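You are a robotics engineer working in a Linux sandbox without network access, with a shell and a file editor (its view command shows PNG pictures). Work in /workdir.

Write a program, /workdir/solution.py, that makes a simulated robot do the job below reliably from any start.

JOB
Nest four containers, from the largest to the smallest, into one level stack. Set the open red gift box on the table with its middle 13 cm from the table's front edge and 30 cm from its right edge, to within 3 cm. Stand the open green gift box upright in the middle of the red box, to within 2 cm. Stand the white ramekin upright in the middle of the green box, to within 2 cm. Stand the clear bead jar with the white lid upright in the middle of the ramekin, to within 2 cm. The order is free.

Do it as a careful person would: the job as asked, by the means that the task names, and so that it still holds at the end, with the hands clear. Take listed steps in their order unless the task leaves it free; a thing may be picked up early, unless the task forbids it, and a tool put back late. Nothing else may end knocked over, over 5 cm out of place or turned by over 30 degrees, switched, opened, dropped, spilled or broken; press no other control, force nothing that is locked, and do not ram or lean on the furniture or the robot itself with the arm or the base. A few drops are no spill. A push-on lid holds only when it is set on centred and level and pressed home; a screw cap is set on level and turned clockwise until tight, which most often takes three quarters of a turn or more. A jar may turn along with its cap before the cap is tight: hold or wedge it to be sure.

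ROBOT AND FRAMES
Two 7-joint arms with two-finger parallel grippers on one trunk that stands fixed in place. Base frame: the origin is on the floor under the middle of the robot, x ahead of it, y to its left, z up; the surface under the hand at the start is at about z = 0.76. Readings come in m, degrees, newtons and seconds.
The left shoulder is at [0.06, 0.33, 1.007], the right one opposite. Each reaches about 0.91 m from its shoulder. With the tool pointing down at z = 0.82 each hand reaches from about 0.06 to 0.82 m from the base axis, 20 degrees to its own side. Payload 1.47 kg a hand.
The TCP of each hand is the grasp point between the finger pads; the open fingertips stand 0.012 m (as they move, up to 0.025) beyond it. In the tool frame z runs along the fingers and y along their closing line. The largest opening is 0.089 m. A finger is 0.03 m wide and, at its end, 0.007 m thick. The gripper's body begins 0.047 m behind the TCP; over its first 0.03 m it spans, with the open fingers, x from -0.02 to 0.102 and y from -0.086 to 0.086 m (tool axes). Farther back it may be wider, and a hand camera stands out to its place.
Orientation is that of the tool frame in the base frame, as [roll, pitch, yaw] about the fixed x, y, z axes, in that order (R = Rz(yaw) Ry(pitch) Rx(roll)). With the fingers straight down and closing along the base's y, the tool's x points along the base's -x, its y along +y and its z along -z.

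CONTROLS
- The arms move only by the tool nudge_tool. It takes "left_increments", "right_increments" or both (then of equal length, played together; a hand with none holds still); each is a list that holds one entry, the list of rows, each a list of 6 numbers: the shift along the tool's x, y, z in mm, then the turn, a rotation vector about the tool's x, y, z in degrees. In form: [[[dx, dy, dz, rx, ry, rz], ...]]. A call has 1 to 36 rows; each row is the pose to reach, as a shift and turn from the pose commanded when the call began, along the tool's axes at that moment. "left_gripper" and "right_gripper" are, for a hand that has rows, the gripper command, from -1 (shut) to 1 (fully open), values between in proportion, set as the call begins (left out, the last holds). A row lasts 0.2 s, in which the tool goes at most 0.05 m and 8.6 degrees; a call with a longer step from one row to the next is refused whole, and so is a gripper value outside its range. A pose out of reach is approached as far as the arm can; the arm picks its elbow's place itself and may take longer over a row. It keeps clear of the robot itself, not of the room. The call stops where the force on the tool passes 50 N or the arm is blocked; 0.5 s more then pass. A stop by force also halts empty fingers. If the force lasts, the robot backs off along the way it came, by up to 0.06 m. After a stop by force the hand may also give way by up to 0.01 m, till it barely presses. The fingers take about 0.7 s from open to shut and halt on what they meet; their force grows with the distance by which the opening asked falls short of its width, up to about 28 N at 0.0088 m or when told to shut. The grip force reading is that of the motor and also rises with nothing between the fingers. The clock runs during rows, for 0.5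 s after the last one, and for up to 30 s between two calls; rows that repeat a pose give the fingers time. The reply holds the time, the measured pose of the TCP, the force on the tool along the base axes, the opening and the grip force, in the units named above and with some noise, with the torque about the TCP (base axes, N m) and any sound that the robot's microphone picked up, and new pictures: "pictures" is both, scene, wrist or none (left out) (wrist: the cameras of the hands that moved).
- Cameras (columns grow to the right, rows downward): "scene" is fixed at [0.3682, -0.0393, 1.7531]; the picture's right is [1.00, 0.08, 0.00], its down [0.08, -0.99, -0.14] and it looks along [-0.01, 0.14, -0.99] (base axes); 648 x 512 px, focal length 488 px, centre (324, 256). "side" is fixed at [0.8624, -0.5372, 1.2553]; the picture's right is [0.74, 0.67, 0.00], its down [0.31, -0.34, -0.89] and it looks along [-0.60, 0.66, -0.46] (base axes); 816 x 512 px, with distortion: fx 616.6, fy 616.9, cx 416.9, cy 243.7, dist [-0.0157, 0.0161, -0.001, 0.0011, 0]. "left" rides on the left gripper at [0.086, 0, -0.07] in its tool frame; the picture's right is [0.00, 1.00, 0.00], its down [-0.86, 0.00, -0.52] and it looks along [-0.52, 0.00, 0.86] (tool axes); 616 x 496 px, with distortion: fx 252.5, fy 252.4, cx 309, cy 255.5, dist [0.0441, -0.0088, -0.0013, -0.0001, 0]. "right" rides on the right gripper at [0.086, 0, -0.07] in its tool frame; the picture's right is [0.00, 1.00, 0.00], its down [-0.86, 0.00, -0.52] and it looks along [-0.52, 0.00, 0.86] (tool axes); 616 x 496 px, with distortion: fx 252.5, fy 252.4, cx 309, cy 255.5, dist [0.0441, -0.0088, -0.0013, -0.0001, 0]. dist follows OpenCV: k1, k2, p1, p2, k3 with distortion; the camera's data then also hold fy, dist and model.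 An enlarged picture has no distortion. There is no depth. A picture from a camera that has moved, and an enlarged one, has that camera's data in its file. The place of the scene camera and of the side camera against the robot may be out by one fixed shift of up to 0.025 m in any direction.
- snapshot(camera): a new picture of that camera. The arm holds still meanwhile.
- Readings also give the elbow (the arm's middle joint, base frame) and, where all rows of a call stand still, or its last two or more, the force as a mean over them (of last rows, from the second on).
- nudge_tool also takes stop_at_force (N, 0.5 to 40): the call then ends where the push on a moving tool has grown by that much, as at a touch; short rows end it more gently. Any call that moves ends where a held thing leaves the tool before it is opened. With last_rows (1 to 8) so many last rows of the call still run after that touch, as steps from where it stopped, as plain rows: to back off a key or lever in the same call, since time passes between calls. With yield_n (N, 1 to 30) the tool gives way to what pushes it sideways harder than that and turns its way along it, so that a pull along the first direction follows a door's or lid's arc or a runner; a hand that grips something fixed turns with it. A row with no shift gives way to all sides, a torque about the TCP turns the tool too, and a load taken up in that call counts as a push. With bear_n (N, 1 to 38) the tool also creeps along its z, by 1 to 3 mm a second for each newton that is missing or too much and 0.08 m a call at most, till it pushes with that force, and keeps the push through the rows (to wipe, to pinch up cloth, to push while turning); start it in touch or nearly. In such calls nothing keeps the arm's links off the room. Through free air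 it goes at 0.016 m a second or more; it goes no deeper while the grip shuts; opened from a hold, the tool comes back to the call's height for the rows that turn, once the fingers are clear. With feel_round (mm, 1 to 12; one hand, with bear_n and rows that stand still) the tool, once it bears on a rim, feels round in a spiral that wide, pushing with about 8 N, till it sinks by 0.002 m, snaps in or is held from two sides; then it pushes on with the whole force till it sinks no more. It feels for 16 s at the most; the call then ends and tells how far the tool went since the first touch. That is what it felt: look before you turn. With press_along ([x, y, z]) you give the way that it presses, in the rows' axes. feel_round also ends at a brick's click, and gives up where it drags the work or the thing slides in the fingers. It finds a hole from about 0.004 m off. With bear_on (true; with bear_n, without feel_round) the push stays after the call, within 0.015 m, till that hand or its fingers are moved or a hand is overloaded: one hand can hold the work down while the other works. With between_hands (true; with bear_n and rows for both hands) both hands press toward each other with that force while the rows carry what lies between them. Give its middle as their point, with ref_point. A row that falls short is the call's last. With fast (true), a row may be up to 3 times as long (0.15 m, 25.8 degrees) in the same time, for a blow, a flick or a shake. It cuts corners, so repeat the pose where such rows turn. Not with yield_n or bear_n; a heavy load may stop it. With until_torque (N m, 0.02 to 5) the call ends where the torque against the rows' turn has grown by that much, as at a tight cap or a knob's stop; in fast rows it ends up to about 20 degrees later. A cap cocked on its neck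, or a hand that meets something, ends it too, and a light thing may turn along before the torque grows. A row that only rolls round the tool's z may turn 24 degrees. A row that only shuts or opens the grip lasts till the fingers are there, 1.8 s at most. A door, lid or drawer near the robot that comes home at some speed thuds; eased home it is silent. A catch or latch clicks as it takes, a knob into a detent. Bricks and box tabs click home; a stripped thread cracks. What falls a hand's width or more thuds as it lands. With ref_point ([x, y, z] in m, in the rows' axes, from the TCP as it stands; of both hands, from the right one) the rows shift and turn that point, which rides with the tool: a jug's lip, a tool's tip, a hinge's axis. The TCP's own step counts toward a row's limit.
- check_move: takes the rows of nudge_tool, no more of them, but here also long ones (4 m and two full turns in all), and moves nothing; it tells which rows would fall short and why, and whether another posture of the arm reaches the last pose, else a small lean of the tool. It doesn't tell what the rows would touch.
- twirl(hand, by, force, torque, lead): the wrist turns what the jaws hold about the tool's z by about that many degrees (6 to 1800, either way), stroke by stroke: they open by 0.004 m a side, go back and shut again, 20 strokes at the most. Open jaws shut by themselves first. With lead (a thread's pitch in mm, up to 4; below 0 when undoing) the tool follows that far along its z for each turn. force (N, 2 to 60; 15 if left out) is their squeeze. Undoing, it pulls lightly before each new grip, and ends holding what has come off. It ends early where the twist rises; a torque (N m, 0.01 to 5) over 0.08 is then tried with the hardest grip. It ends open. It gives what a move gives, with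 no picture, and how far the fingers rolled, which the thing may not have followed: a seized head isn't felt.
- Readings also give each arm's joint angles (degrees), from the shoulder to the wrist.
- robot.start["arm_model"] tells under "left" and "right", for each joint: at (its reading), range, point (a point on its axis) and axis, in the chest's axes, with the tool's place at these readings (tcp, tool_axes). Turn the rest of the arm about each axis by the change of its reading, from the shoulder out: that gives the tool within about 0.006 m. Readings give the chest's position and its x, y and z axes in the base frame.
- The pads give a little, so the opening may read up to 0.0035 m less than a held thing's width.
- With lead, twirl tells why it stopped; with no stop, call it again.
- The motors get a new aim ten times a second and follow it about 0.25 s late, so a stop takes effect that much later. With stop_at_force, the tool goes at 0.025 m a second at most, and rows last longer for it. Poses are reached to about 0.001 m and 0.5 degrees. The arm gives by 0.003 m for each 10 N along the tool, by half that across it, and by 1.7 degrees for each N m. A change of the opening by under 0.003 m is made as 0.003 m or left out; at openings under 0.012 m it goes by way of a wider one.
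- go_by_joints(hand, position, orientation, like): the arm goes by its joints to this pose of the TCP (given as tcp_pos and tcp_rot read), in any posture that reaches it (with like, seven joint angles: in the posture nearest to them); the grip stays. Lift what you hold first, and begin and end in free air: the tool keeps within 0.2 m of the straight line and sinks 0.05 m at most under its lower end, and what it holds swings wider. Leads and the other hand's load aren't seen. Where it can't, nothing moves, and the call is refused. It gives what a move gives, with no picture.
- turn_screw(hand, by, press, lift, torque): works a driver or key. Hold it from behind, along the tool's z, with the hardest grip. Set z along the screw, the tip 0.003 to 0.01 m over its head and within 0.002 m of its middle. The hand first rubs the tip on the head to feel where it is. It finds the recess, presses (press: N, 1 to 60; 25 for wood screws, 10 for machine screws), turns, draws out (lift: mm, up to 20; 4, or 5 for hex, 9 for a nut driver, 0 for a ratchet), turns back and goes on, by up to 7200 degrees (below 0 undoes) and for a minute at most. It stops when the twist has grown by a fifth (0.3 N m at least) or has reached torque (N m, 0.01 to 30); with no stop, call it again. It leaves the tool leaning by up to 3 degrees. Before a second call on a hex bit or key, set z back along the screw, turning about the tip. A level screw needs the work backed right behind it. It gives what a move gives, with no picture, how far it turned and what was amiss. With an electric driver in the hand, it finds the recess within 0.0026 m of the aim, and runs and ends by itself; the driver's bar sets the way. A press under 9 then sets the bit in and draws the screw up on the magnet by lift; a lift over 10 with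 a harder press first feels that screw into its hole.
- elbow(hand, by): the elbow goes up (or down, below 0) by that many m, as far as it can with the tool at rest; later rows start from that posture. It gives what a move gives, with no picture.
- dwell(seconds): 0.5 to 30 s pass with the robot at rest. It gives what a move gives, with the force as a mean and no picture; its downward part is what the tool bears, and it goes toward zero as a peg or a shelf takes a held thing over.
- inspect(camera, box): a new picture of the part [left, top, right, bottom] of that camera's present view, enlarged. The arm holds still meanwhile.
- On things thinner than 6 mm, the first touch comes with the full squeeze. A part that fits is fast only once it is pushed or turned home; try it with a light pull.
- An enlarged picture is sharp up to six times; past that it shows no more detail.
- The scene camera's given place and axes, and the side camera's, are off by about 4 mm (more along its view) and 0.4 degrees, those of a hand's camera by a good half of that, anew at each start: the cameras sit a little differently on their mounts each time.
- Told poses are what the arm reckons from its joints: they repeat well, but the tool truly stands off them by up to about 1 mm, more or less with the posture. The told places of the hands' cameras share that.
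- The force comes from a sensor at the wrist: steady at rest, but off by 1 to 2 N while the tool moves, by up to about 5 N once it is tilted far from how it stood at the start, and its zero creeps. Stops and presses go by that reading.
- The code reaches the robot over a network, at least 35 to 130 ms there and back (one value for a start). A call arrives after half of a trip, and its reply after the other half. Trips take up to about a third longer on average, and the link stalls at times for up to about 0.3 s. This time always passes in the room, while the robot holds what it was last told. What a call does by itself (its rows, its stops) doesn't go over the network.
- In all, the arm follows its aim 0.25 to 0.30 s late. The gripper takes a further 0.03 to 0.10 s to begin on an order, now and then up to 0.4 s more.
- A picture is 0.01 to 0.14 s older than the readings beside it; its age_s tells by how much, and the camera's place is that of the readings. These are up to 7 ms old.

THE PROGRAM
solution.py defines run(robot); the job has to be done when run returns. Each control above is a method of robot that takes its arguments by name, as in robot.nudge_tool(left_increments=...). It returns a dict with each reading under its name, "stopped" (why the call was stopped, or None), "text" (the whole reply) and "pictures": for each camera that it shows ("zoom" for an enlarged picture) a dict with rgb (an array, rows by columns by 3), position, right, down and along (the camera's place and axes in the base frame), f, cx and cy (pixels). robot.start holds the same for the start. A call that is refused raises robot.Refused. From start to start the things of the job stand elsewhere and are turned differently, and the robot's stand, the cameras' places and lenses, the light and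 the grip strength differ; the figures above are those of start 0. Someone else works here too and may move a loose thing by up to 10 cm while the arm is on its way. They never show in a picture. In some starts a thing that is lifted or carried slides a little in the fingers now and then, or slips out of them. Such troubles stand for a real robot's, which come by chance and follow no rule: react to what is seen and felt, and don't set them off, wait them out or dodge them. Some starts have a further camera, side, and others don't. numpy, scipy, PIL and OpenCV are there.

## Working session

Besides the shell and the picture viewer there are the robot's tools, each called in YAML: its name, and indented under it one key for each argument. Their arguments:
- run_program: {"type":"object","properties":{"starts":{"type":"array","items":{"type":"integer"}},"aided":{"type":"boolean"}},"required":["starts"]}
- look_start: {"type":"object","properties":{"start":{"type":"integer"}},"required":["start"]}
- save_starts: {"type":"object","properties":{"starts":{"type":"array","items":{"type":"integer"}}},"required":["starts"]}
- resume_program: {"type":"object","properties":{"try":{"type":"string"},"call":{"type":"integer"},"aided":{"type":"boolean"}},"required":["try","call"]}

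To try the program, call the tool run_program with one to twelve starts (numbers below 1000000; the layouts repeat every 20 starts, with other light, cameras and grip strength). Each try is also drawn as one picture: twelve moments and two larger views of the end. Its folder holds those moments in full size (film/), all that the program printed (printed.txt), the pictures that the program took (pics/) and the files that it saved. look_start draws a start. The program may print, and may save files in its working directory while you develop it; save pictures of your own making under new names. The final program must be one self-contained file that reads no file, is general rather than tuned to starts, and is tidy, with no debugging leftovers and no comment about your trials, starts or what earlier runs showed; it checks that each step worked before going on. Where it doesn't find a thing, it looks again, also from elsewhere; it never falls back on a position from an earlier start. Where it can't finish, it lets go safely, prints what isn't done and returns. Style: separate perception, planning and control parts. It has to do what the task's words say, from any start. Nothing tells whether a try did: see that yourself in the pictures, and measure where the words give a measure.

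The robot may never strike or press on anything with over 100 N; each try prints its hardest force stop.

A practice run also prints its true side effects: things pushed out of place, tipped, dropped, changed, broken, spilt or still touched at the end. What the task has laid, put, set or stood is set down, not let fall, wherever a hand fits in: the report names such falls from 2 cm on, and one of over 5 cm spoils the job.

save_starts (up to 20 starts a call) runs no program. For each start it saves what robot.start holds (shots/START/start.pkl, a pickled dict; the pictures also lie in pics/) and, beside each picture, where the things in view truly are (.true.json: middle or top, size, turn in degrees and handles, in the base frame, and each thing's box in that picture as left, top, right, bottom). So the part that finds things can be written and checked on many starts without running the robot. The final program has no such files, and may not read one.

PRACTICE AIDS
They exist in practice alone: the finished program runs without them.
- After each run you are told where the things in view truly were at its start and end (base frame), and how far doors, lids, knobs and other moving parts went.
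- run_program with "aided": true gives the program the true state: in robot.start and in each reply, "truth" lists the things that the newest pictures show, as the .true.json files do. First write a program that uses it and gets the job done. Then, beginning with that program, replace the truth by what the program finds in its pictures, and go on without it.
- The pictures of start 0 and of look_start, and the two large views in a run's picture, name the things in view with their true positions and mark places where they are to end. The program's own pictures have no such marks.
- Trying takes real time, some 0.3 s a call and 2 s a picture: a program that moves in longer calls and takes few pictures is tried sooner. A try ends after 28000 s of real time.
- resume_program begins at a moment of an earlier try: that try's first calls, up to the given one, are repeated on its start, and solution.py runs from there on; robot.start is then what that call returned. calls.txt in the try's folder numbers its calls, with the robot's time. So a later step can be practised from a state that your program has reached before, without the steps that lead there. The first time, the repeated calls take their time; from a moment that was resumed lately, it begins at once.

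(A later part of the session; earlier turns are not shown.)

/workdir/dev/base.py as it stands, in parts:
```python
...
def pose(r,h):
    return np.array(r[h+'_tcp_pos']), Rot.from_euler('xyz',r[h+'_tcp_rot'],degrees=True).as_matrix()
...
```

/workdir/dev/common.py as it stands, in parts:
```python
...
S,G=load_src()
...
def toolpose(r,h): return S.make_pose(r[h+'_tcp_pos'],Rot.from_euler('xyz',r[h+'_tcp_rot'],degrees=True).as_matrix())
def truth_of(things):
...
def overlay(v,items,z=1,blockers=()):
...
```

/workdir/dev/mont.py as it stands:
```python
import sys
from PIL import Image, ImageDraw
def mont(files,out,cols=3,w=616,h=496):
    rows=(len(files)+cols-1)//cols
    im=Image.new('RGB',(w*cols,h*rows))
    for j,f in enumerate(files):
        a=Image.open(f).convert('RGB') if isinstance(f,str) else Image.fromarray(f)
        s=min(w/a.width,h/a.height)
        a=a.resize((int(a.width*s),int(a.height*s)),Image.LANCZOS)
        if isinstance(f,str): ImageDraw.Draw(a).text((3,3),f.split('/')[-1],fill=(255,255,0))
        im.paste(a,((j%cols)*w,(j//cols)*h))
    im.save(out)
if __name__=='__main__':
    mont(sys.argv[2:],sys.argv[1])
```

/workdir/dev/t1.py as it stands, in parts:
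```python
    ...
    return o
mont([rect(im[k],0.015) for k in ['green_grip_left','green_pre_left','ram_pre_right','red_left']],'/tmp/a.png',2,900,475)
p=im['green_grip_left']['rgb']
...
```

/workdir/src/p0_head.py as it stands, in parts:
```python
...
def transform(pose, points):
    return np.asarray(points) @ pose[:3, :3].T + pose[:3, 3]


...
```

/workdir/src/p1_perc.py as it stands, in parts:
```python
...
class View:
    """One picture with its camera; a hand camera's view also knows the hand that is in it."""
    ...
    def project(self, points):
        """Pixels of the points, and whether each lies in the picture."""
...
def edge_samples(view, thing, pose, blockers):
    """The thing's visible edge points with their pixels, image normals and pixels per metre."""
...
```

run_program:
  starts: [4,8,11]
  aided: true

```text
start 4: the program ran to its end; ended at 105 s after 118 calls; force stops 0; side effects: none; picture: runs/004_start4/film.png
truly, at the start (base frame, m): gift box middle [0.38, 0.12, 0.781], turned -90.0 degrees; table front strip top [0.385, 0.5, 0.76], turned -90.0 degrees; gift box middle [0.408, 0.281, 0.786], turned -90.0 degrees; gift box top [0.38, 0.12, 0.764], turned -90.0 degrees; ramekin middle [0.354, -0.279, 0.783], turned -28.0 degrees; green parcel top [0.408, 0.281, 0.764], turned -90.0 degrees; bead jar middle [0.527, 0.097, 0.8], turned 169.0 degrees; dish top [0.354, -0.279, 0.768], turned -28.0 degrees; bead jar lid middle [0.527, 0.097, 0.838], turned 169.0 degrees; embossing folder lid middle [0.639, -0.204, 0.798], turned to -0.0 degrees (shut 0.0, open 115.0); press bed middle [0.64, -0.205, 0.791], slid to 0.0 (shut 0.0, open 0.21); press crank middle [0.765, -0.303, 0.884], turned to 0.0 degrees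 (shut 0.0, open 360.0); steel tweezers middle [0.612, 0.182, 0.764], turned 177.0 degrees; tweezer leg middle [0.621, 0.187, 0.764], turned to -0.0 degrees (shut 0.0, open 5.0); green card offcut middle [0.66, -0.345, 0.76], turned -19.0 degrees; gem picker pen middle [0.612, 0.24, 0.765], turned 83.0 degrees
truly, at the end (base frame, m): gift box middle [0.38, -0.1, 0.781], turned -90.0 degrees; table front strip top [0.385, 0.5, 0.76], turned -90.0 degrees; gift box middle [0.376, -0.099, 0.79], turned -90.0 degrees; gift box top [0.38, -0.1, 0.764], turned -90.0 degrees; ramekin middle [0.375, -0.103, 0.791], turned -28.0 degrees; green parcel top [0.376, -0.099, 0.768], turned -90.0 degrees; bead jar middle [0.375, -0.103, 0.816], turned 169.0 degrees; dish top [0.375, -0.103, 0.776], turned -28.0 degrees; bead jar lid middle [0.375, -0.103, 0.854], turned 169.0 degrees; embossing folder lid middle [0.639, -0.204, 0.798], turned to -0.0 degrees (shut 0.0, open 115.0); press bed middle [0.64, -0.205, 0.791], slid to 0.0 (shut 0.0, open 0.21); gem picker pen middle [0.612, 0.24, 0.765], turned 83.0 degrees
truly, parts that move: embossing folder lid turns from 0 (shut) to 115 (open) degrees: -0 at the start, -0 to -0 on the way, -0 at the end; press bed slides from 0 (shut) to 210 (open) mm: 0 at the start, 0 to 0 on the way, 0 at the end; press crank turns from 0 (shut) to 360 (open) degrees: 0 at the start, 0 to 0 on the way, 0 at the end; tweezer leg turns from 0 (shut) to 5 (open) degrees: -0 at the start, -0 to -0 on the way, -0 at the end; press roller turns from 0 (shut) to 360 (open) degrees: 0 at the start, 0 to 0 on the way, 0 at the end; gold gem box lid turns from 0 (shut) to 150 (open) degrees: -0 at the start, -0 to -0 on the way, -0 at the end; silver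 gem box lid turns from 0 (shut) to 150 (open) degrees: -0 at the start, -0 to -0 on the way, -0 at the end
-0.3  0.4  1.3] [0.3 0.  0. ] t 82.8 stop  w 0.0844 0.0 F [0.0, -0.3, -0.2] [0.04, 0.01, -0.01]
   TRUE bead jar ([0.527, 0.097, 0.8], 169.0, 0, [0.76, 0.84])
go right [0.527 0.097 0.826] err [-0.1  0.  -0.6] [-0.1  0.2  0. ] t 85.5 stop  w 0.0844 0.1 F [-0.2, -0.2, -0.3] [0.03, -0.01, 0.0]
   TRUE bead jar ([0.527, 0.097, 0.8], 169.0, 0, [0.76, 0.84])
grip right -1 w 0.0607 27.7 F [-0.1, -0.5, -0.3] [0.05, 0.0, 0.0] [0.527, 0.0968, 0.8255] None
   TRUE bead jar ([0.527, 0.096, 0.8], 169.0, 0, [0.76, 0.84])
go right [0.527 0.097 0.846] err [-0.6  0.6  0.1] [ 0.1 -0.4  0. ] t 88.3 stop  w 0.0607 27.1 F [-0.1, -0.5, -1.4] [0.08, -0.02, 0.0]
   TRUE bead jar ([0.527, 0.097, 0.821], 169.0, 1, [0.781, 0.861])
go right [0.527 0.097 0.907] err [ 0.8 -0.3  0.1] [ 0.1  0.3 -0. ] t 89.6 stop  w 0.0607 27.5 F [-0.2, -0.5, -1.2] [0.08, -0.02, 0.0]
   TRUE bead jar ([0.528, 0.096, 0.882], 169.0, 0, [0.841, 0.922])
go right [ 0.451 -0.003  0.907] err [-1.  -0.4 -0.9] [-0.5 -0.1  0.1] t 91.6 stop  w 0.0607 28.4 F [-0.3, -0.4, -1.5] [0.05, -0.03, 0.01]
   TRUE bead jar ([0.45, -0.004, 0.881], 169.0, 1, [0.841, 0.921])
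go right [ 0.375 -0.103  0.907] err [ 0.9  0.  -0.5] [0.2 0.1 0.1] t 93.7 stop  w 0.0607 27.9 F [0.1, -0.3, -1.2] [0.04, 0.02, 0.0]
   TRUE bead jar ([0.376, -0.103, 0.881], 169.0, 0, [0.841, 0.921])
go right [ 0.3749 -0.103   0.8875] err [0.1 0.5 0.7] [ 0.2  0.1 -0. ] t 94.5 stop  w 0.0607 27.3 F [-0.3, 0.0, -1.0] [0.0, -0.03, 0.0]
   TRUE bead jar ([0.375, -0.103, 0.863], 169.0, 0, [0.823, 0.903])
go right [ 0.3749 -0.103   0.8355] err [0.4 0.1 5.8] [-0.1 -0.3 -0. ] t 98.2 stop stopped in row 14 (right hand): the force on the tool changed by as mu w 0.0607 28.1 F [0.1, -0.5, 0.2] [-0.01, 0.02, 0.0]
   TRUE bead jar ([0.375, -0.103, 0.816], 169.0, 0, [0.776, 0.856])
grip right 0.75 w 0.0777 0.0 F [0.1, -0.1, -0.1] [0.02, 0.02, 0.0] [0.3753, -0.1029, 0.8413] None
   TRUE bead jar ([0.375, -0.103, 0.816], 169.0, 0, [0.776, 0.856])
go right [ 0.3753 -0.1029  0.9013] err [-0.5 -0.5  0. ] [ 0.1  0.2 -0.5] t 101.3 stop  w 0.0777 0.1 F [0.0, -0.4, -0.1] [0.06, 0.0, -0.01]
   TRUE bead jar ([0.375, -0.103, 0.816], 169.0, 0, [0.776, 0.856])
go right [ 0.375 -0.103  0.93 ] err [-0.2  0.2  0.2] [-0.1 -0.2  0.3] t 102.6 stop  w 0.0888 0.1 F [-0.1, 0.0, -0.1] [0.0, 0.0, 0.0]
   TRUE bead jar ([0.375, -0.103, 0.816], 169.0, 0, [0.776, 0.856])
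go right [ 0.33 -0.25  1.08] err [ 0.3 -0.2 -0.2] [ 0.1 -0.1 -0.2] t 104.5 stop  w 0.0888 0.0 F [0.1, 0.0, -0.1] [0.0, 0.01, 0.0]

start 8: the program crashed; ended at 48 s after 51 calls; force stops 0; side effects: green parcel was dropped, not set down; gift box was let fall 6 cm into its place; picture: runs/004_start8/film.png
truly, at the start (base frame, m): gift box middle [0.33, 0.07, 0.781], turned -90.0 degrees; table front strip top [0.335, 0.45, 0.76], turned -90.0 degrees; gift box middle [0.342, 0.236, 0.786], turned -90.0 degrees; gift box top [0.33, 0.07, 0.764], turned -90.0 degrees; ramekin middle [0.353, -0.318, 0.783], turned 45.0 degrees; green parcel top [0.342, 0.236, 0.764], turned -90.0 degrees; bead jar middle [0.55, -0.033, 0.8], turned 60.0 degrees; dish top [0.353, -0.318, 0.768], turned 45.0 degrees; bead jar lid middle [0.55, -0.033, 0.838], turned 60.0 degrees; embossing folder lid middle [0.589, -0.254, 0.798], turned to -0.0 degrees (shut 0.0, open 115.0); press bed middle [0.59, -0.255, 0.791], slid to 0.0 (shut 0.0, open 0.21); steel tweezers middle [0.562, 0.132, 0.764], turned 177.0 degrees; tweezer leg middle [0.571, 0.137, 0.764], turned to -0.0 degrees (shut 0.0, open 5.0); press crank middle [0.715, -0.353, 0.884], turned to 0.0 degrees (shut 0.0, open 360.0); gem picker pen middle [0.562, 0.19, 0.765], turned 83.0 degrees; press roller middle [0.715, -0.255, 0.817], turned to 0.0 degrees (shut 0.0, open 360.0)
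truly, at the end (base frame, m): gift box middle [0.33, -0.15, 0.781], turned -90.0 degrees; table front strip top [0.335, 0.45, 0.76], turned -90.0 degrees; gift box middle [0.352, 0.235, 0.786], turned -91.0 degrees; gift box top [0.33, -0.15, 0.764], turned -90.0 degrees; ramekin middle [0.353, -0.318, 0.783], turned 45.0 degrees; bead jar middle [0.55, -0.033, 0.8], turned 60.0 degrees; dish top [0.353, -0.318, 0.768], turned 45.0 degrees; embossing folder lid middle [0.589, -0.254, 0.798], turned to -0.0 degrees (shut 0.0, open 115.0); press bed middle [0.59, -0.255, 0.791], slid to 0.0 (shut 0.0, open 0.21); green card offcut middle [0.61, -0.395, 0.76], turned -19.0 degrees; bead jar lid middle [0.55, -0.033, 0.838], turned 60.0 degrees; press crank middle [0.715, -0.353, 0.884], turned to 0.0 degrees (shut 0.0, open 360.0); press roller middle [0.715, -0.255, 0.817], turned to 0.0 degrees (shut 0.0, open 360.0)
truly, parts that move: embossing folder lid turns from 0 (shut) to 115 (open) degrees: -0 at the start, -0 to -0 on the way, -0 at the end; press bed slides from 0 (shut) to 210 (open) mm: 0 at the start, 0 to 0 on the way, 0 at the end; tweezer leg turns from 0 (shut) to 5 (open) degrees: -0 at the start, -0 to -0 on the way, -0 at the end; press crank turns from 0 (shut) to 360 (open) degrees: 0 at the start, 0 to 0 on the way, 0 at the end; press roller turns from 0 (shut) to 360 (open) degrees: 0 at the start, 0 to 0 on the way, 0 at the end; gold gem box lid turns from 0 (shut) to 150 (open) degrees: -0 at the start, -0 to -0 on the way, -0 at the end
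 0.0317 0.1 F [-0.1, -0.2, 0.5] [0.02, -0.03, 0.01]
   TRUE green ([0.342, 0.236, 0.786], -90.0, 0, [0.76, 0.812])
grip left -1 w 0.0029 24.2 F [0.0, -0.2, 0.7] [0.06, -0.01, 0.0] [0.3902, 0.2357, 0.7993] None
   TRUE green ([0.341, 0.236, 0.786], -90.0, 0, [0.76, 0.812])
go left [0.3905 0.236  0.819 ] err [ 0.3  0.4 -0.1] [ 0.2 -0.4 -0.1] t 38.0 stop  w 0.0029 24.3 F [0.1, 0.3, -0.2] [-0.05, -0.03, 0.01]
   TRUE green ([0.342, 0.237, 0.805], -90.0, 1, [0.779, 0.832])
go left [0.3905 0.236  0.866 ] err [ 0.3 -1.  -0. ] [0.  0.3 0. ] t 39.3 stop stopped in row 3 (left hand): the held thing left the tool; the comman w 0.0 22.3 F [-0.2, 0.3, 0.8] [-0.05, -0.05, 0.01]
   TRUE green ([0.352, 0.235, 0.786], -91.0, 0, [0.76, 0.812])
go left [0.3825 0.043  0.866 ] err [0.1 1.4 0.1] [0.  0.3 0. ] t 42.8 stop  w 0.0 22.1 F [0.0, 0.0, 0.4] [0.0, 0.0, 0.0]
   TRUE green ([0.352, 0.235, 0.786], -91.0, 0, [0.76, 0.812])
go left [ 0.3745 -0.15    0.866 ] err [-0.6  0.3 -0.3] [-0.  -0.3  0. ] t 45.5 stop  w 0.0 22.5 F [-0.6, -0.2, 0.4] [0.03, -0.1, 0.01]
   TRUE green ([0.352, 0.235, 0.786], -91.0, 0, [0.76, 0.812])
go left [ 0.3479 -0.5347  0.9137] err [ 15.8 233.8 -28.2] [ 0.  -0.1  0.1] t 47.8 stop  w 0.0 22.4 F [-0.5, 0.3, 0.3] [-0.05, -0.08, 0.01]
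   TRUE green ([0.352, 0.235, 0.786], -91.0, 0, [0.76, 0.812])
Traceback (most recent call last):
  File "solution.py", line 86, in run
    job('left','green',Rz(a)@[0,-0.0485,0],a,0.799,-0.3,-0.78,d+Rz(a1)@[0,0.004,0],a1,0.802,0.764)
    ~~~^^^^^^^^^^^^^^^^^^^^^^^^^^^^^^^^^^^^^^^^^^^^^^^^^^^^^^^^^^^^^^^^^^^^^^^^^^^^^^^^^^^^^^^^^^^
  File "solution.py", line 78, in job
    go(h,p+[0,0,zfloor-zrim-0.012],y1,stop_at_force=4,step=0.004); look(h,n+' down',n)
    ~~^^^^^^^^^^^^^^^^^^^^^^^^^^^^^^^^^^^^^^^^^^^^^^^^^^^^^^^^^^^
  File "solution.py", line 54, in go
    psi[h]=y; return b.go(h,np.array(p),down(y),**kw)
                     ~~~~^^^^^^^^^^^^^^^^^^^^^^^^^^^^
  File "solution.py", line 19, in go
    s.r=s.robot.nudge_tool(**a,**kw)
        ~~~~~~~~~~~~~~~~~~^^^^^^^^^^
Refused: the rows must be a list of 1 to 36 entries

start 11: the program ran to its end; ended at 112 s after 114 calls; force stops 0; side effects: none; picture: runs/004_start11/film.png
truly, at the start (base frame, m): gift box middle [0.394, 0.175, 0.781], turned 26.0 degrees; table front strip top [0.385, 0.55, 0.76], turned -90.0 degrees; gift box middle [0.401, 0.349, 0.786], turned -90.0 degrees; gift box top [0.394, 0.175, 0.764], turned 26.0 degrees; ramekin middle [0.431, -0.251, 0.783], turned 10.0 degrees; green parcel top [0.401, 0.349, 0.764], turned -90.0 degrees; bead jar middle [0.55, 0.022, 0.8], turned -127.0 degrees; dish top [0.431, -0.251, 0.768], turned 10.0 degrees; bead jar lid middle [0.55, 0.022, 0.838], turned -127.0 degrees; embossing folder lid middle [0.639, -0.154, 0.798], turned to -0.0 degrees (shut 0.0, open 115.0); steel tweezers middle [0.612, 0.232, 0.764], turned 177.0 degrees; tweezer leg middle [0.621, 0.237, 0.764], turned to -0.0 degrees (shut 0.0, open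 5.0); press bed middle [0.64, -0.155, 0.791], slid to 0.0 (shut 0.0, open 0.21); gem picker pen middle [0.612, 0.29, 0.765], turned 83.0 degrees; press crank middle [0.765, -0.253, 0.884], turned to 0.0 degrees (shut 0.0, open 360.0); gold gem box lid middle [0.723, 0.175, 0.776], turned to -0.0 degrees (shut 0.0, open 150.0)
truly, at the end (base frame, m): gift box middle [0.38, -0.051, 0.781], turned 0.0 degrees; gift box middle [0.376, -0.051, 0.79], turned -90.0 degrees; gift box top [0.38, -0.051, 0.764], turned 0.0 degrees; ramekin middle [0.377, -0.055, 0.791], turned 11.0 degrees; green parcel top [0.376, -0.051, 0.768], turned -90.0 degrees; bead jar middle [0.378, -0.055, 0.816], turned -127.0 degrees; dish top [0.377, -0.055, 0.776], turned 11.0 degrees; bead jar lid middle [0.378, -0.055, 0.854], turned -127.0 degrees; gem picker pen middle [0.612, 0.29, 0.765], turned 83.0 degrees; embossing folder lid middle [0.639, -0.154, 0.798], turned to -0.0 degrees (shut 0.0, open 115.0); press bed middle [0.64, -0.155, 0.791], slid to 0.0 (shut 0.0, open 0.21); tweezer leg middle [0.621, 0.237, 0.764], turned to -0.0 degrees (shut 0.0, open 5.0); steel tweezers middle [0.612, 0.232, 0.764], turned 177.0 degrees
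truly, parts that move: embossing folder lid turns from 0 (shut) to 115 (open) degrees: -0 at the start, -0 to -0 on the way, -0 at the end; tweezer leg turns from 0 (shut) to 5 (open) degrees: -0 at the start, -0 to -0 on the way, -0 at the end; press bed slides from 0 (shut) to 210 (open) mm: 0 at the start, 0 to 0 on the way, 0 at the end; press crank turns from 0 (shut) to 360 (open) degrees: 0 at the start, 0 to 0 on the way, 0 at the end; gold gem box lid turns from 0 (shut) to 150 (open) degrees: -0 at the start, -0 to -0 on the way, -0 at the end; press roller turns from 0 (shut) to 360 (open) degrees: 0 at the start, 0 to 0 on the way, 0 at the end; silver gem box lid turns from 0 (shut) to 150 (open) degrees: -0 at the start, -0 to -0 on the way, -0 at the end; star punch lever turns from 0 (shut) to 21 (open) degrees: -0 at the start, -0 to -0 on the way, -0 at the end
.   0.2 -0. ] t 88.8 stop  w 0.0848 0.1 F [-0.2, 0.1, 0.1] [0.0, -0.04, 0.01]
   TRUE bead jar ([0.55, 0.022, 0.8], -127.0, 0, [0.76, 0.84])
go right [0.55  0.022 0.826] err [-0.3  0.7  0.1] [ 0.1  0.1 -0. ] t 91.5 stop  w 0.0848 0.0 F [0.0, -0.1, -0.2] [0.04, -0.01, 0.01]
   TRUE bead jar ([0.55, 0.022, 0.8], -127.0, 0, [0.76, 0.84])
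grip right -1 w 0.0599 27.8 F [0.4, 0.3, 0.2] [-0.01, 0.04, 0.0] [0.5496, 0.0222, 0.8262] None
   TRUE bead jar ([0.55, 0.022, 0.8], -127.0, 0, [0.76, 0.84])
go right [0.55  0.022 0.846] err [ 1.  -0.8  0.3] [ 0.   0.2 -0. ] t 94.9 stop  w 0.0599 28.2 F [-0.1, 0.2, -1.1] [-0.01, 0.0, 0.0]
   TRUE bead jar ([0.551, 0.021, 0.82], -127.0, 0, [0.78, 0.86])
go right [0.55  0.022 0.907] err [-0.1  0.3  0.2] [ 0.   0.2 -0.1] t 96.3 stop  w 0.0599 27.4 F [0.1, 0.2, -0.7] [0.0, 0.01, 0.01]
   TRUE bead jar ([0.55, 0.022, 0.881], -127.0, 0, [0.84, 0.921])
go right [ 0.4635 -0.0165  0.907 ] err [-0.1  0.5 -1.2] [ 0.  -0.3  0. ] t 98.2 stop  w 0.0599 27.6 F [0.1, 0.6, -0.6] [-0.07, 0.01, 0.02]
   TRUE bead jar ([0.463, -0.016, 0.879], -127.0, 0, [0.839, 0.919])
go right [ 0.377 -0.055  0.907] err [-0.5  0.2  0.9] [-0.   0.  -0.1] t 100.1 stop  w 0.0599 27.5 F [0.5, 0.2, -1.1] [-0.01, 0.07, 0.0]
   TRUE bead jar ([0.376, -0.055, 0.882], -127.0, 0, [0.841, 0.922])
go right [ 0.3775 -0.0548  0.8889] err [ 0.1 -0.6 -0.7] [-0.   0.  -0.1] t 101.1 stop  w 0.0599 27.7 F [0.2, 0.3, -0.9] [-0.03, 0.03, 0.01]
   TRUE bead jar ([0.378, -0.056, 0.862], -127.0, 0, [0.822, 0.902])
go right [ 0.3775 -0.0548  0.8369] err [0.5 0.  5.4] [-0.  -0.1 -0.1] t 104.6 stop stopped in row 13 (right hand): the force on the tool changed by as mu w 0.0599 27.8 F [0.6, -0.2, 0.8] [-0.02, 0.05, -0.01]
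   TRUE bead jar ([0.378, -0.055, 0.816], -127.0, 0, [0.776, 0.856])
grip right 0.75 w 0.0779 0.0 F [0.1, 0.4, 0.1] [-0.04, 0.02, -0.01] [0.378, -0.0548, 0.8424] None
   TRUE bead jar ([0.378, -0.055, 0.816], -127.0, 0, [0.776, 0.856])
go right [ 0.378  -0.0548  0.9024] err [-0.6  0.   0.4] [ 0.1 -0.1  0. ] t 108.2 stop  w 0.0779 0.0 F [0.2, 0.2, -0.3] [-0.01, 0.03, 0.0]
   TRUE bead jar ([0.378, -0.055, 0.816], -127.0, 0, [0.776, 0.856])
go right [ 0.377 -0.055  0.93 ] err [ 0.4  0.  -0.3] [-0.2  0.4  0.3] t 109.9 stop  w 0.0887 0.1 F [0.1, 0.2, -0.2] [-0.01, 0.02, -0.01]
   TRUE bead jar ([0.378, -0.055, 0.816], -127.0, 0, [0.776, 0.856])
go right [ 0.33 -0.25  1.08] err [-0.7  0.5 -0.7] [ 0.2 -0.5  0.2] t 112.1 stop  w 0.0887 0.1 F [0.0, 0.3, 0.0] [-0.01, 0.0, -0.01]
```

```bash
cd /workdir/dev; grep -v TRUE ../runs/004_start8/printed.txt | sed -n '22,24p' | cut -c1-330; grep -A1 -n "0.803\]\|grip right" ../runs/004_start4/printed.txt | head -8 | cut -c1-200;  grep -A12 "grip right -1" ../runs/004_start11/printed.txt | grep TRUE | head -7
cat >> common.py <<'EOF'
NM={'red':S.RED,'green':S.GREEN,'ramekin':S.RAMEKIN,'bead jar':S.JAR}
def dataset(run):
    out=[]
    for tag,h,st,r in pickle.load(open(f'/workdir/runs/{run}/log.pkl','rb')):
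        p=r['pictures'][h]
        v=S.View(p,toolpose(st,h),st[h+'_width']) if h!='scene' else S.View(p)
        out.append((tag,v,truth_of(r['truth'])))
    return out
def crop(v,items,blockers=(),z=2):
    o=overlay(v,items,z,blockers)
    pix=np.vstack([S.edge_samples(v,th,p,())[1] for th,p in items])*z; lo=np.maximum(pix.min(0)-40,0).astype(int); hi=(pix.max(0)+40).astype(int)
    return o[lo[1]:hi[1],lo[0]:hi[0]]
EOF
cat > t3.py <<'EOF'
from common import *
D=dataset(sys.argv[1]); ims={}
for tag,v,T in D:
    n=tag.rsplit(' ',1)[0]
    if n not in NM: continue
    th=NM[n]; k=S.THINGS.index(th); its=[]; line=f'{tag:15s}'
    for t in [th]+([S.THINGS[k-1]] if k and tag.split()[-1] in('hover','near','down','check','off') else []):
        if t.name not in T: continue
        bl=[o.solid.at(T[o.name],0.002) for o in S.THINGS if o is not t and o.name in T]
        f=S.fit(v,t,T[t.name],[.01,.01,.01,3,3,5],bl,reach=0.005); its.append((t,f.pose))
        Rt=v.tool[:3,:3]
        e=Rt.T@(S.transform(f.pose,S.UP*t.height)-S.transform(T[t.name],S.UP*t.height))*1000; r=Rt.T@Rot.from_matrix(f.pose[:3,:3]@T[t.name][:3,:3].T).as_rotvec(degrees=True)
        line+=' | '+''.join(f'{x:5.1f}' for x in e)+' '+''.join(f'{x:5.1f}' for x in r)+f' s{f.support:.2f} v{f.shown:.2f} c{f.colour:.2f}'
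    print(line); ims[tag]=crop(v,its)
mont([ims[k] for k in sys.argv[2:]],'/tmp/a.png',3,620,500)
EOF
python3 t3.py 004_start4 "green hover" "green near" "ramekin look" "ramekin near" "bead jar near" "bead jar check"
```

```text
go left [0.3905 0.236  0.866 ] err [ 0.3 -1.  -0. ] [0.  0.3 0. ] t 39.3 stop stopped in row 3 (left hand): the held thing left the tool; the comman w 0.0 22.3 F [-0.2, 0.3, 0.8] [-0.05, -0.05, 0.01]
go left [0.3825 0.043  0.866 ] err [0.1 1.4 0.1] [0.  0.3 0. ] t 42.8 stop  w 0.0 22.1 F [0.0, 0.0, 0.4] [0.0, 0.0, 0.0]
go left [ 0.3745 -0.15    0.866 ] err [-0.6  0.3 -0.3] [-0.  -0.3  0. ] t 45.5 stop  w 0.0 22.5 F [-0.6, -0.2, 0.4] [0.03, -0.1, 0.01]
65:go right [ 0.354 -0.239  0.803] err [0.5 0.  0.7] [-0.2 -0.1 -0. ] t 62.0 stop  w 0.0329 0.1 F [0.0, -0.3, -0.3] [0.06, 0.01, 0.0]
66-   TRUE ramekin ([0.354, -0.279, 0.783], -28.0, 0, [0.76, 0.806])
67:grip right -1 w 0.0085 28.5 F [-0.7, -0.5, 2.6] [-0.31, 0.03, -0.05] [0.3544, -0.2394, 0.8045] None
68-   TRUE ramekin ([0.354, -0.279, 0.784], -29.0, 1, [0.76, 0.807])
--
81:grip right -0.66 w 0.0148 0.0 F [0.0, -0.2, 0.0] [0.02, 0.0, -0.01] [0.3753, -0.0638, 0.8143] None
82-   TRUE ramekin ([0.375, -0.103, 0.791], -28.0, 0, [0.768, 0.814])
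--
   TRUE ramekin ([0.431, -0.252, 0.784], 10.0, 1, [0.76, 0.808])
   TRUE ramekin ([0.431, -0.25, 0.8], 11.0, 4, [0.773, 0.826])
   TRUE ramekin ([0.432, -0.25, 0.862], 11.0, 3, [0.836, 0.888])
   TRUE ramekin ([0.404, -0.153, 0.862], 11.0, 3, [0.836, 0.888])
   TRUE ramekin ([0.377, -0.054, 0.862], 11.0, 3, [0.836, 0.888])
   TRUE ramekin ([0.375, -0.055, 0.848], 11.0, 3, [0.822, 0.874])
   TRUE bead jar ([0.55, 0.022, 0.8], -127.0, 0, [0.76, 0.84])
red look        |  -0.8  1.8  1.0  -0.3 -0.0  0.0 s0.55 v0.90 c0.31
red pre         |  -1.7  0.6  0.2   1.2 -0.9 -2.2 s0.11 v0.51 c0.00
red look        |  -0.2  2.4 -0.3   0.6  0.8 -0.4 s0.55 v0.90 c0.37
red pre         |  -1.4  2.3 -0.7   0.2  0.0 -0.4 s0.61 v0.78 c0.39
red at          |  -2.2  1.6 -0.8   0.5  0.2 -0.4 s0.88 v0.35 c0.68
red grip        |  -1.9  2.0 -0.6   0.3  0.1 -0.3 s0.96 v0.17 c0.81
red lift        |  -1.7  2.2 -1.4   0.3  0.1 -0.0 s0.93 v0.18 c0.79
red high        |  -2.3  2.4 -0.8   0.4  0.1  0.0 s0.92 v0.18 c0.79
red mid         |  -2.0  2.5 -0.7   0.1  0.1 -0.0 s0.96 v0.18 c0.84
red hover       |  -2.5  2.3 -0.8   0.3  0.1  0.0 s0.93 v0.19 c0.77
red near        |  -1.9  2.1 -0.7   0.4  0.1  0.0 s0.96 v0.17 c0.80
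red down        |  -2.0  1.4 -0.6   0.3  0.1  0.1 s0.96 v0.17 c0.81
red open        |  -2.1  1.7 -0.7  -0.0  0.1  0.0 s0.85 v0.36 c0.62
red off         |  -1.3  1.5 -0.3   0.4  0.1  0.1 s0.56 v0.85 c0.33
red check       |  -0.6  3.0 -6.9   0.6  0.2  0.1 s0.83 v1.00 c0.30
green look      |  -0.8  1.9 -2.4   0.1 -0.1 -0.0 s0.50 v0.86 c0.14
green pre       |  -1.7  2.6  1.4   0.6 -0.0  0.0 s0.58 v0.80 c0.17
green at        |  -2.7  2.1  0.2   0.5  0.2  0.1 s0.75 v0.47 c0.28
green grip      |  -1.1  2.2 -1.8   0.5  1.2 -0.2 s0.68 v0.31 c0.28
green lift      |  -2.3  1.9 -0.4   0.4  0.5  0.4 s0.63 v0.33 c0.26
green high      |  -3.1  2.2  2.0   0.5 -0.0 -0.1 s0.63 v0.35 c0.27
green mid       |  -3.7  2.5  2.6   0.8  0.4 -0.1 s0.63 v0.36 c0.28
green hover     |  -2.9  2.4 -1.0   0.1  0.3  0.2 s0.65 v0.33 c0.29 |  -1.7  0.7 -0.1  -0.4  0.5  0.0 s0.76 v0.42 c0.57
green near      |  -1.6  2.1 -1.6   0.4  0.6 -0.1 s0.66 v0.31 c0.30 |  -1.7  0.6 -0.1  -0.4  0.5  0.1 s0.81 v0.40 c0.62
green down      |  -2.5  1.8 -0.1   0.3  0.1  0.1 s0.66 v0.32 c0.29 |  -1.5 -0.4 -0.5  -0.2  0.3  0.1 s0.84 v0.31 c0.64
green open      |  -5.7  0.7  7.5   3.8  0.8  1.6 s0.65 v0.49 c0.20
green off       |  -1.7  1.7  2.3   1.6  0.8  0.3 s0.60 v0.82 c0.19 |  -0.7  1.1 -3.5  -1.1 -0.3 -0.0 s0.89 v0.65 c0.31
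green check     |   0.7  2.8-11.1  -0.6 -0.9 -0.0 s0.74 v1.00 c0.10 |   0.0  2.5 -5.8   0.8  1.8  0.1 s0.36 v0.78 c0.35
ramekin look    |   1.4  4.5 -6.8  -0.4  1.2  0.0 s0.93 v0.92 c0.20
ramekin pre     |   1.7  4.0 -5.7  -0.3  1.5  0.0 s0.85 v0.87 c0.20
ramekin at      |   1.8  3.5 -3.4  -0.4  1.6  0.0 s0.85 v0.74 c0.17
ramekin grip    |   2.0  3.8 -4.5  -0.4  1.6 -0.0 s0.96 v0.57 c0.18
ramekin lift    |   1.6  3.1 -7.5  -2.6  1.9  0.0 s0.97 v0.56 c0.19
ramekin high    |   1.4  3.2 -6.4  -1.5  1.8  0.0 s0.96 v0.56 c0.12
ramekin mid     |   1.9  3.9 -6.6  -1.6  1.3  0.0 s0.97 v0.55 c0.15
ramekin hover   |   2.5  3.7 -6.3  -1.2  1.2  0.0 s0.92 v0.55 c0.08 |   1.3  4.0 -1.6  -0.1 -0.5 -0.1 s0.76 v0.53 c0.15
ramekin near    |   1.8  3.4 -6.1  -1.4  1.8  0.0 s0.91 v0.57 c0.09 |   1.5  2.9 -1.5  -0.2  0.1  0.2 s0.57 v0.51 c0.19
ramekin down    |   0.7  2.6 -5.3  -1.3  0.3 -0.0 s0.88 v0.40 c0.01 |   0.1  0.4  0.4   0.1 -0.4 -0.3 s0.80 v0.56 c0.15
ramekin open    |   1.4  3.5 -3.8   0.1  0.0  0.0 s0.87 v0.45 c0.01
ramekin off     |   1.5  3.8 -4.9   0.4 -0.0  0.0 s0.87 v0.73 c0.01 |   1.7  2.6 -3.1  -1.8 -1.1 -0.7 s0.83 v0.79 c0.12
ramekin check   |   0.9  1.9 -6.4   0.2  0.1 -0.0 s0.92 v1.00 c0.05 |   2.1  2.5 -6.7  -0.7 -0.7 -0.2 s0.75 v1.00 c0.01
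bead jar look   |  -0.4  3.7 -1.2   0.1 -1.1  0.0 s0.90 v1.00 c0.32
bead jar pre    |  -0.4  2.2 -0.8  -0.3 -0.5  0.0 s0.99 v1.00 c0.27
bead jar at     |  -0.3  2.2 -1.3  -0.3 -0.3  0.0 s0.99 v0.77 c0.11
bead jar grip   |  -0.5  3.0 -0.8  -0.3 -0.5 -0.0 s0.97 v0.42 c0.21
bead jar lift   |  -0.1  2.9 -0.8  -0.6 -1.1 -0.0 s0.94 v0.38 c0.27
bead jar high   |  -0.8  2.8 -0.5  -0.2 -1.0 -0.0 s0.96 v0.54 c0.18
bead jar mid    |  -1.1  2.9 -0.6   0.2 -1.3  0.0 s1.00 v0.36 c0.29
bead jar hover  |  -0.6  2.4 -0.8  -0.6 -0.6 -0.0 s0.91 v0.41 c0.19 |  -0.8  2.0  0.1   3.9 -0.9 -0.0 s0.77 v0.64 c0.03
bead jar near   |  -1.0  2.7 -0.2  -0.5 -0.7 -0.0 s0.99 v0.41 c0.17 |  -0.8  1.9  0.1   3.6 -0.6  0.1 s0.74 v0.62 c0.02
bead jar down   |  -0.4  2.1 -1.0   0.1 -0.3  0.0 s0.95 v0.42 c0.29 |   1.2  2.5 -4.8  -0.1 -0.6 -0.0 s0.91 v0.38 c-0.05
bead jar open   |  -0.4  2.2 -1.1   0.1 -0.2 -0.0 s0.94 v0.68 c0.24
bead jar off    |  -0.4  2.7 -2.3  -0.2  0.8  0.0 s0.99 v1.00 c0.34 |  -1.3  2.3 -0.3   4.3 -1.1  0.1 s0.72 v0.65 c0.02
bead jar check  |  -0.0  2.5 -2.8   0.0  0.8  0.0 s0.98 v1.00 c0.38 |  -1.3  2.0  1.0   3.2  0.1 -0.0 s0.75 v0.64 c0.02
```

View /tmp/a.png

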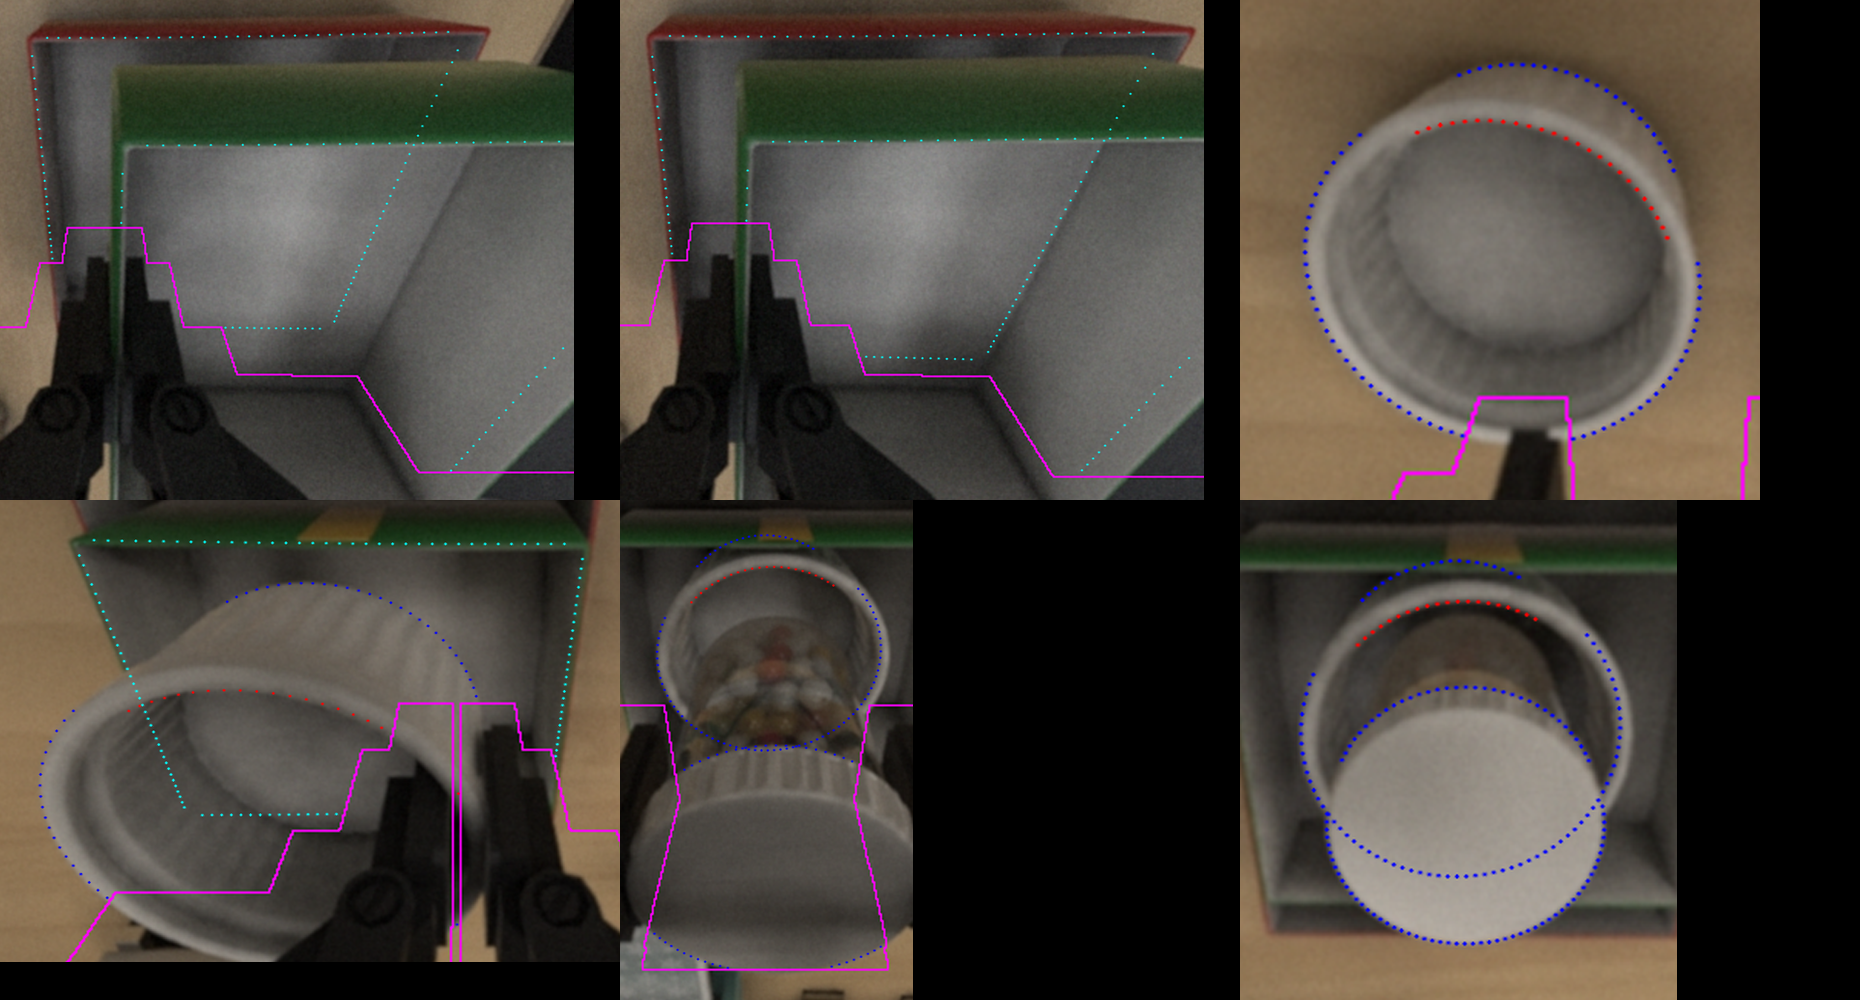

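```bash
cd /workdir/dev; cat > t4.py <<'EOF'
from common import *
D=dataset('004_start11')
ims=[]
for tag,v,T in D:
    if tag in('green check','ramekin check','red check'):
        o=(255*(v.rgb/255)**0.6).astype(np.uint8)
        z=4; o=cv2.resize(o,None,fx=z,fy=z,interpolation=cv2.INTER_CUBIC)
        for s in(1,-1):
            w=0.0445
            for x in (-0.015,0.015):
                for y in (w,w+0.007):
                    for zz in (0.012,-0.027):
                        p=v.project(S.transform(v.tool,[[x,s*y,zz]]))[0][0]
                        cv2.circle(o,tuple(((p+.5)*z).astype(int)),3,(255,0,0) if x>0 else (0,255,255),-1)
        ims.append(o[280*z:470*z,70*z:230*z]); 
        if len(ims)==1: ims.append(o[280*z:470*z,390*z:550*z])
mont(ims[:3],'/tmp/a.png',3,640,760)
EOF
python3 t4.py
```

```text
(no output)
```

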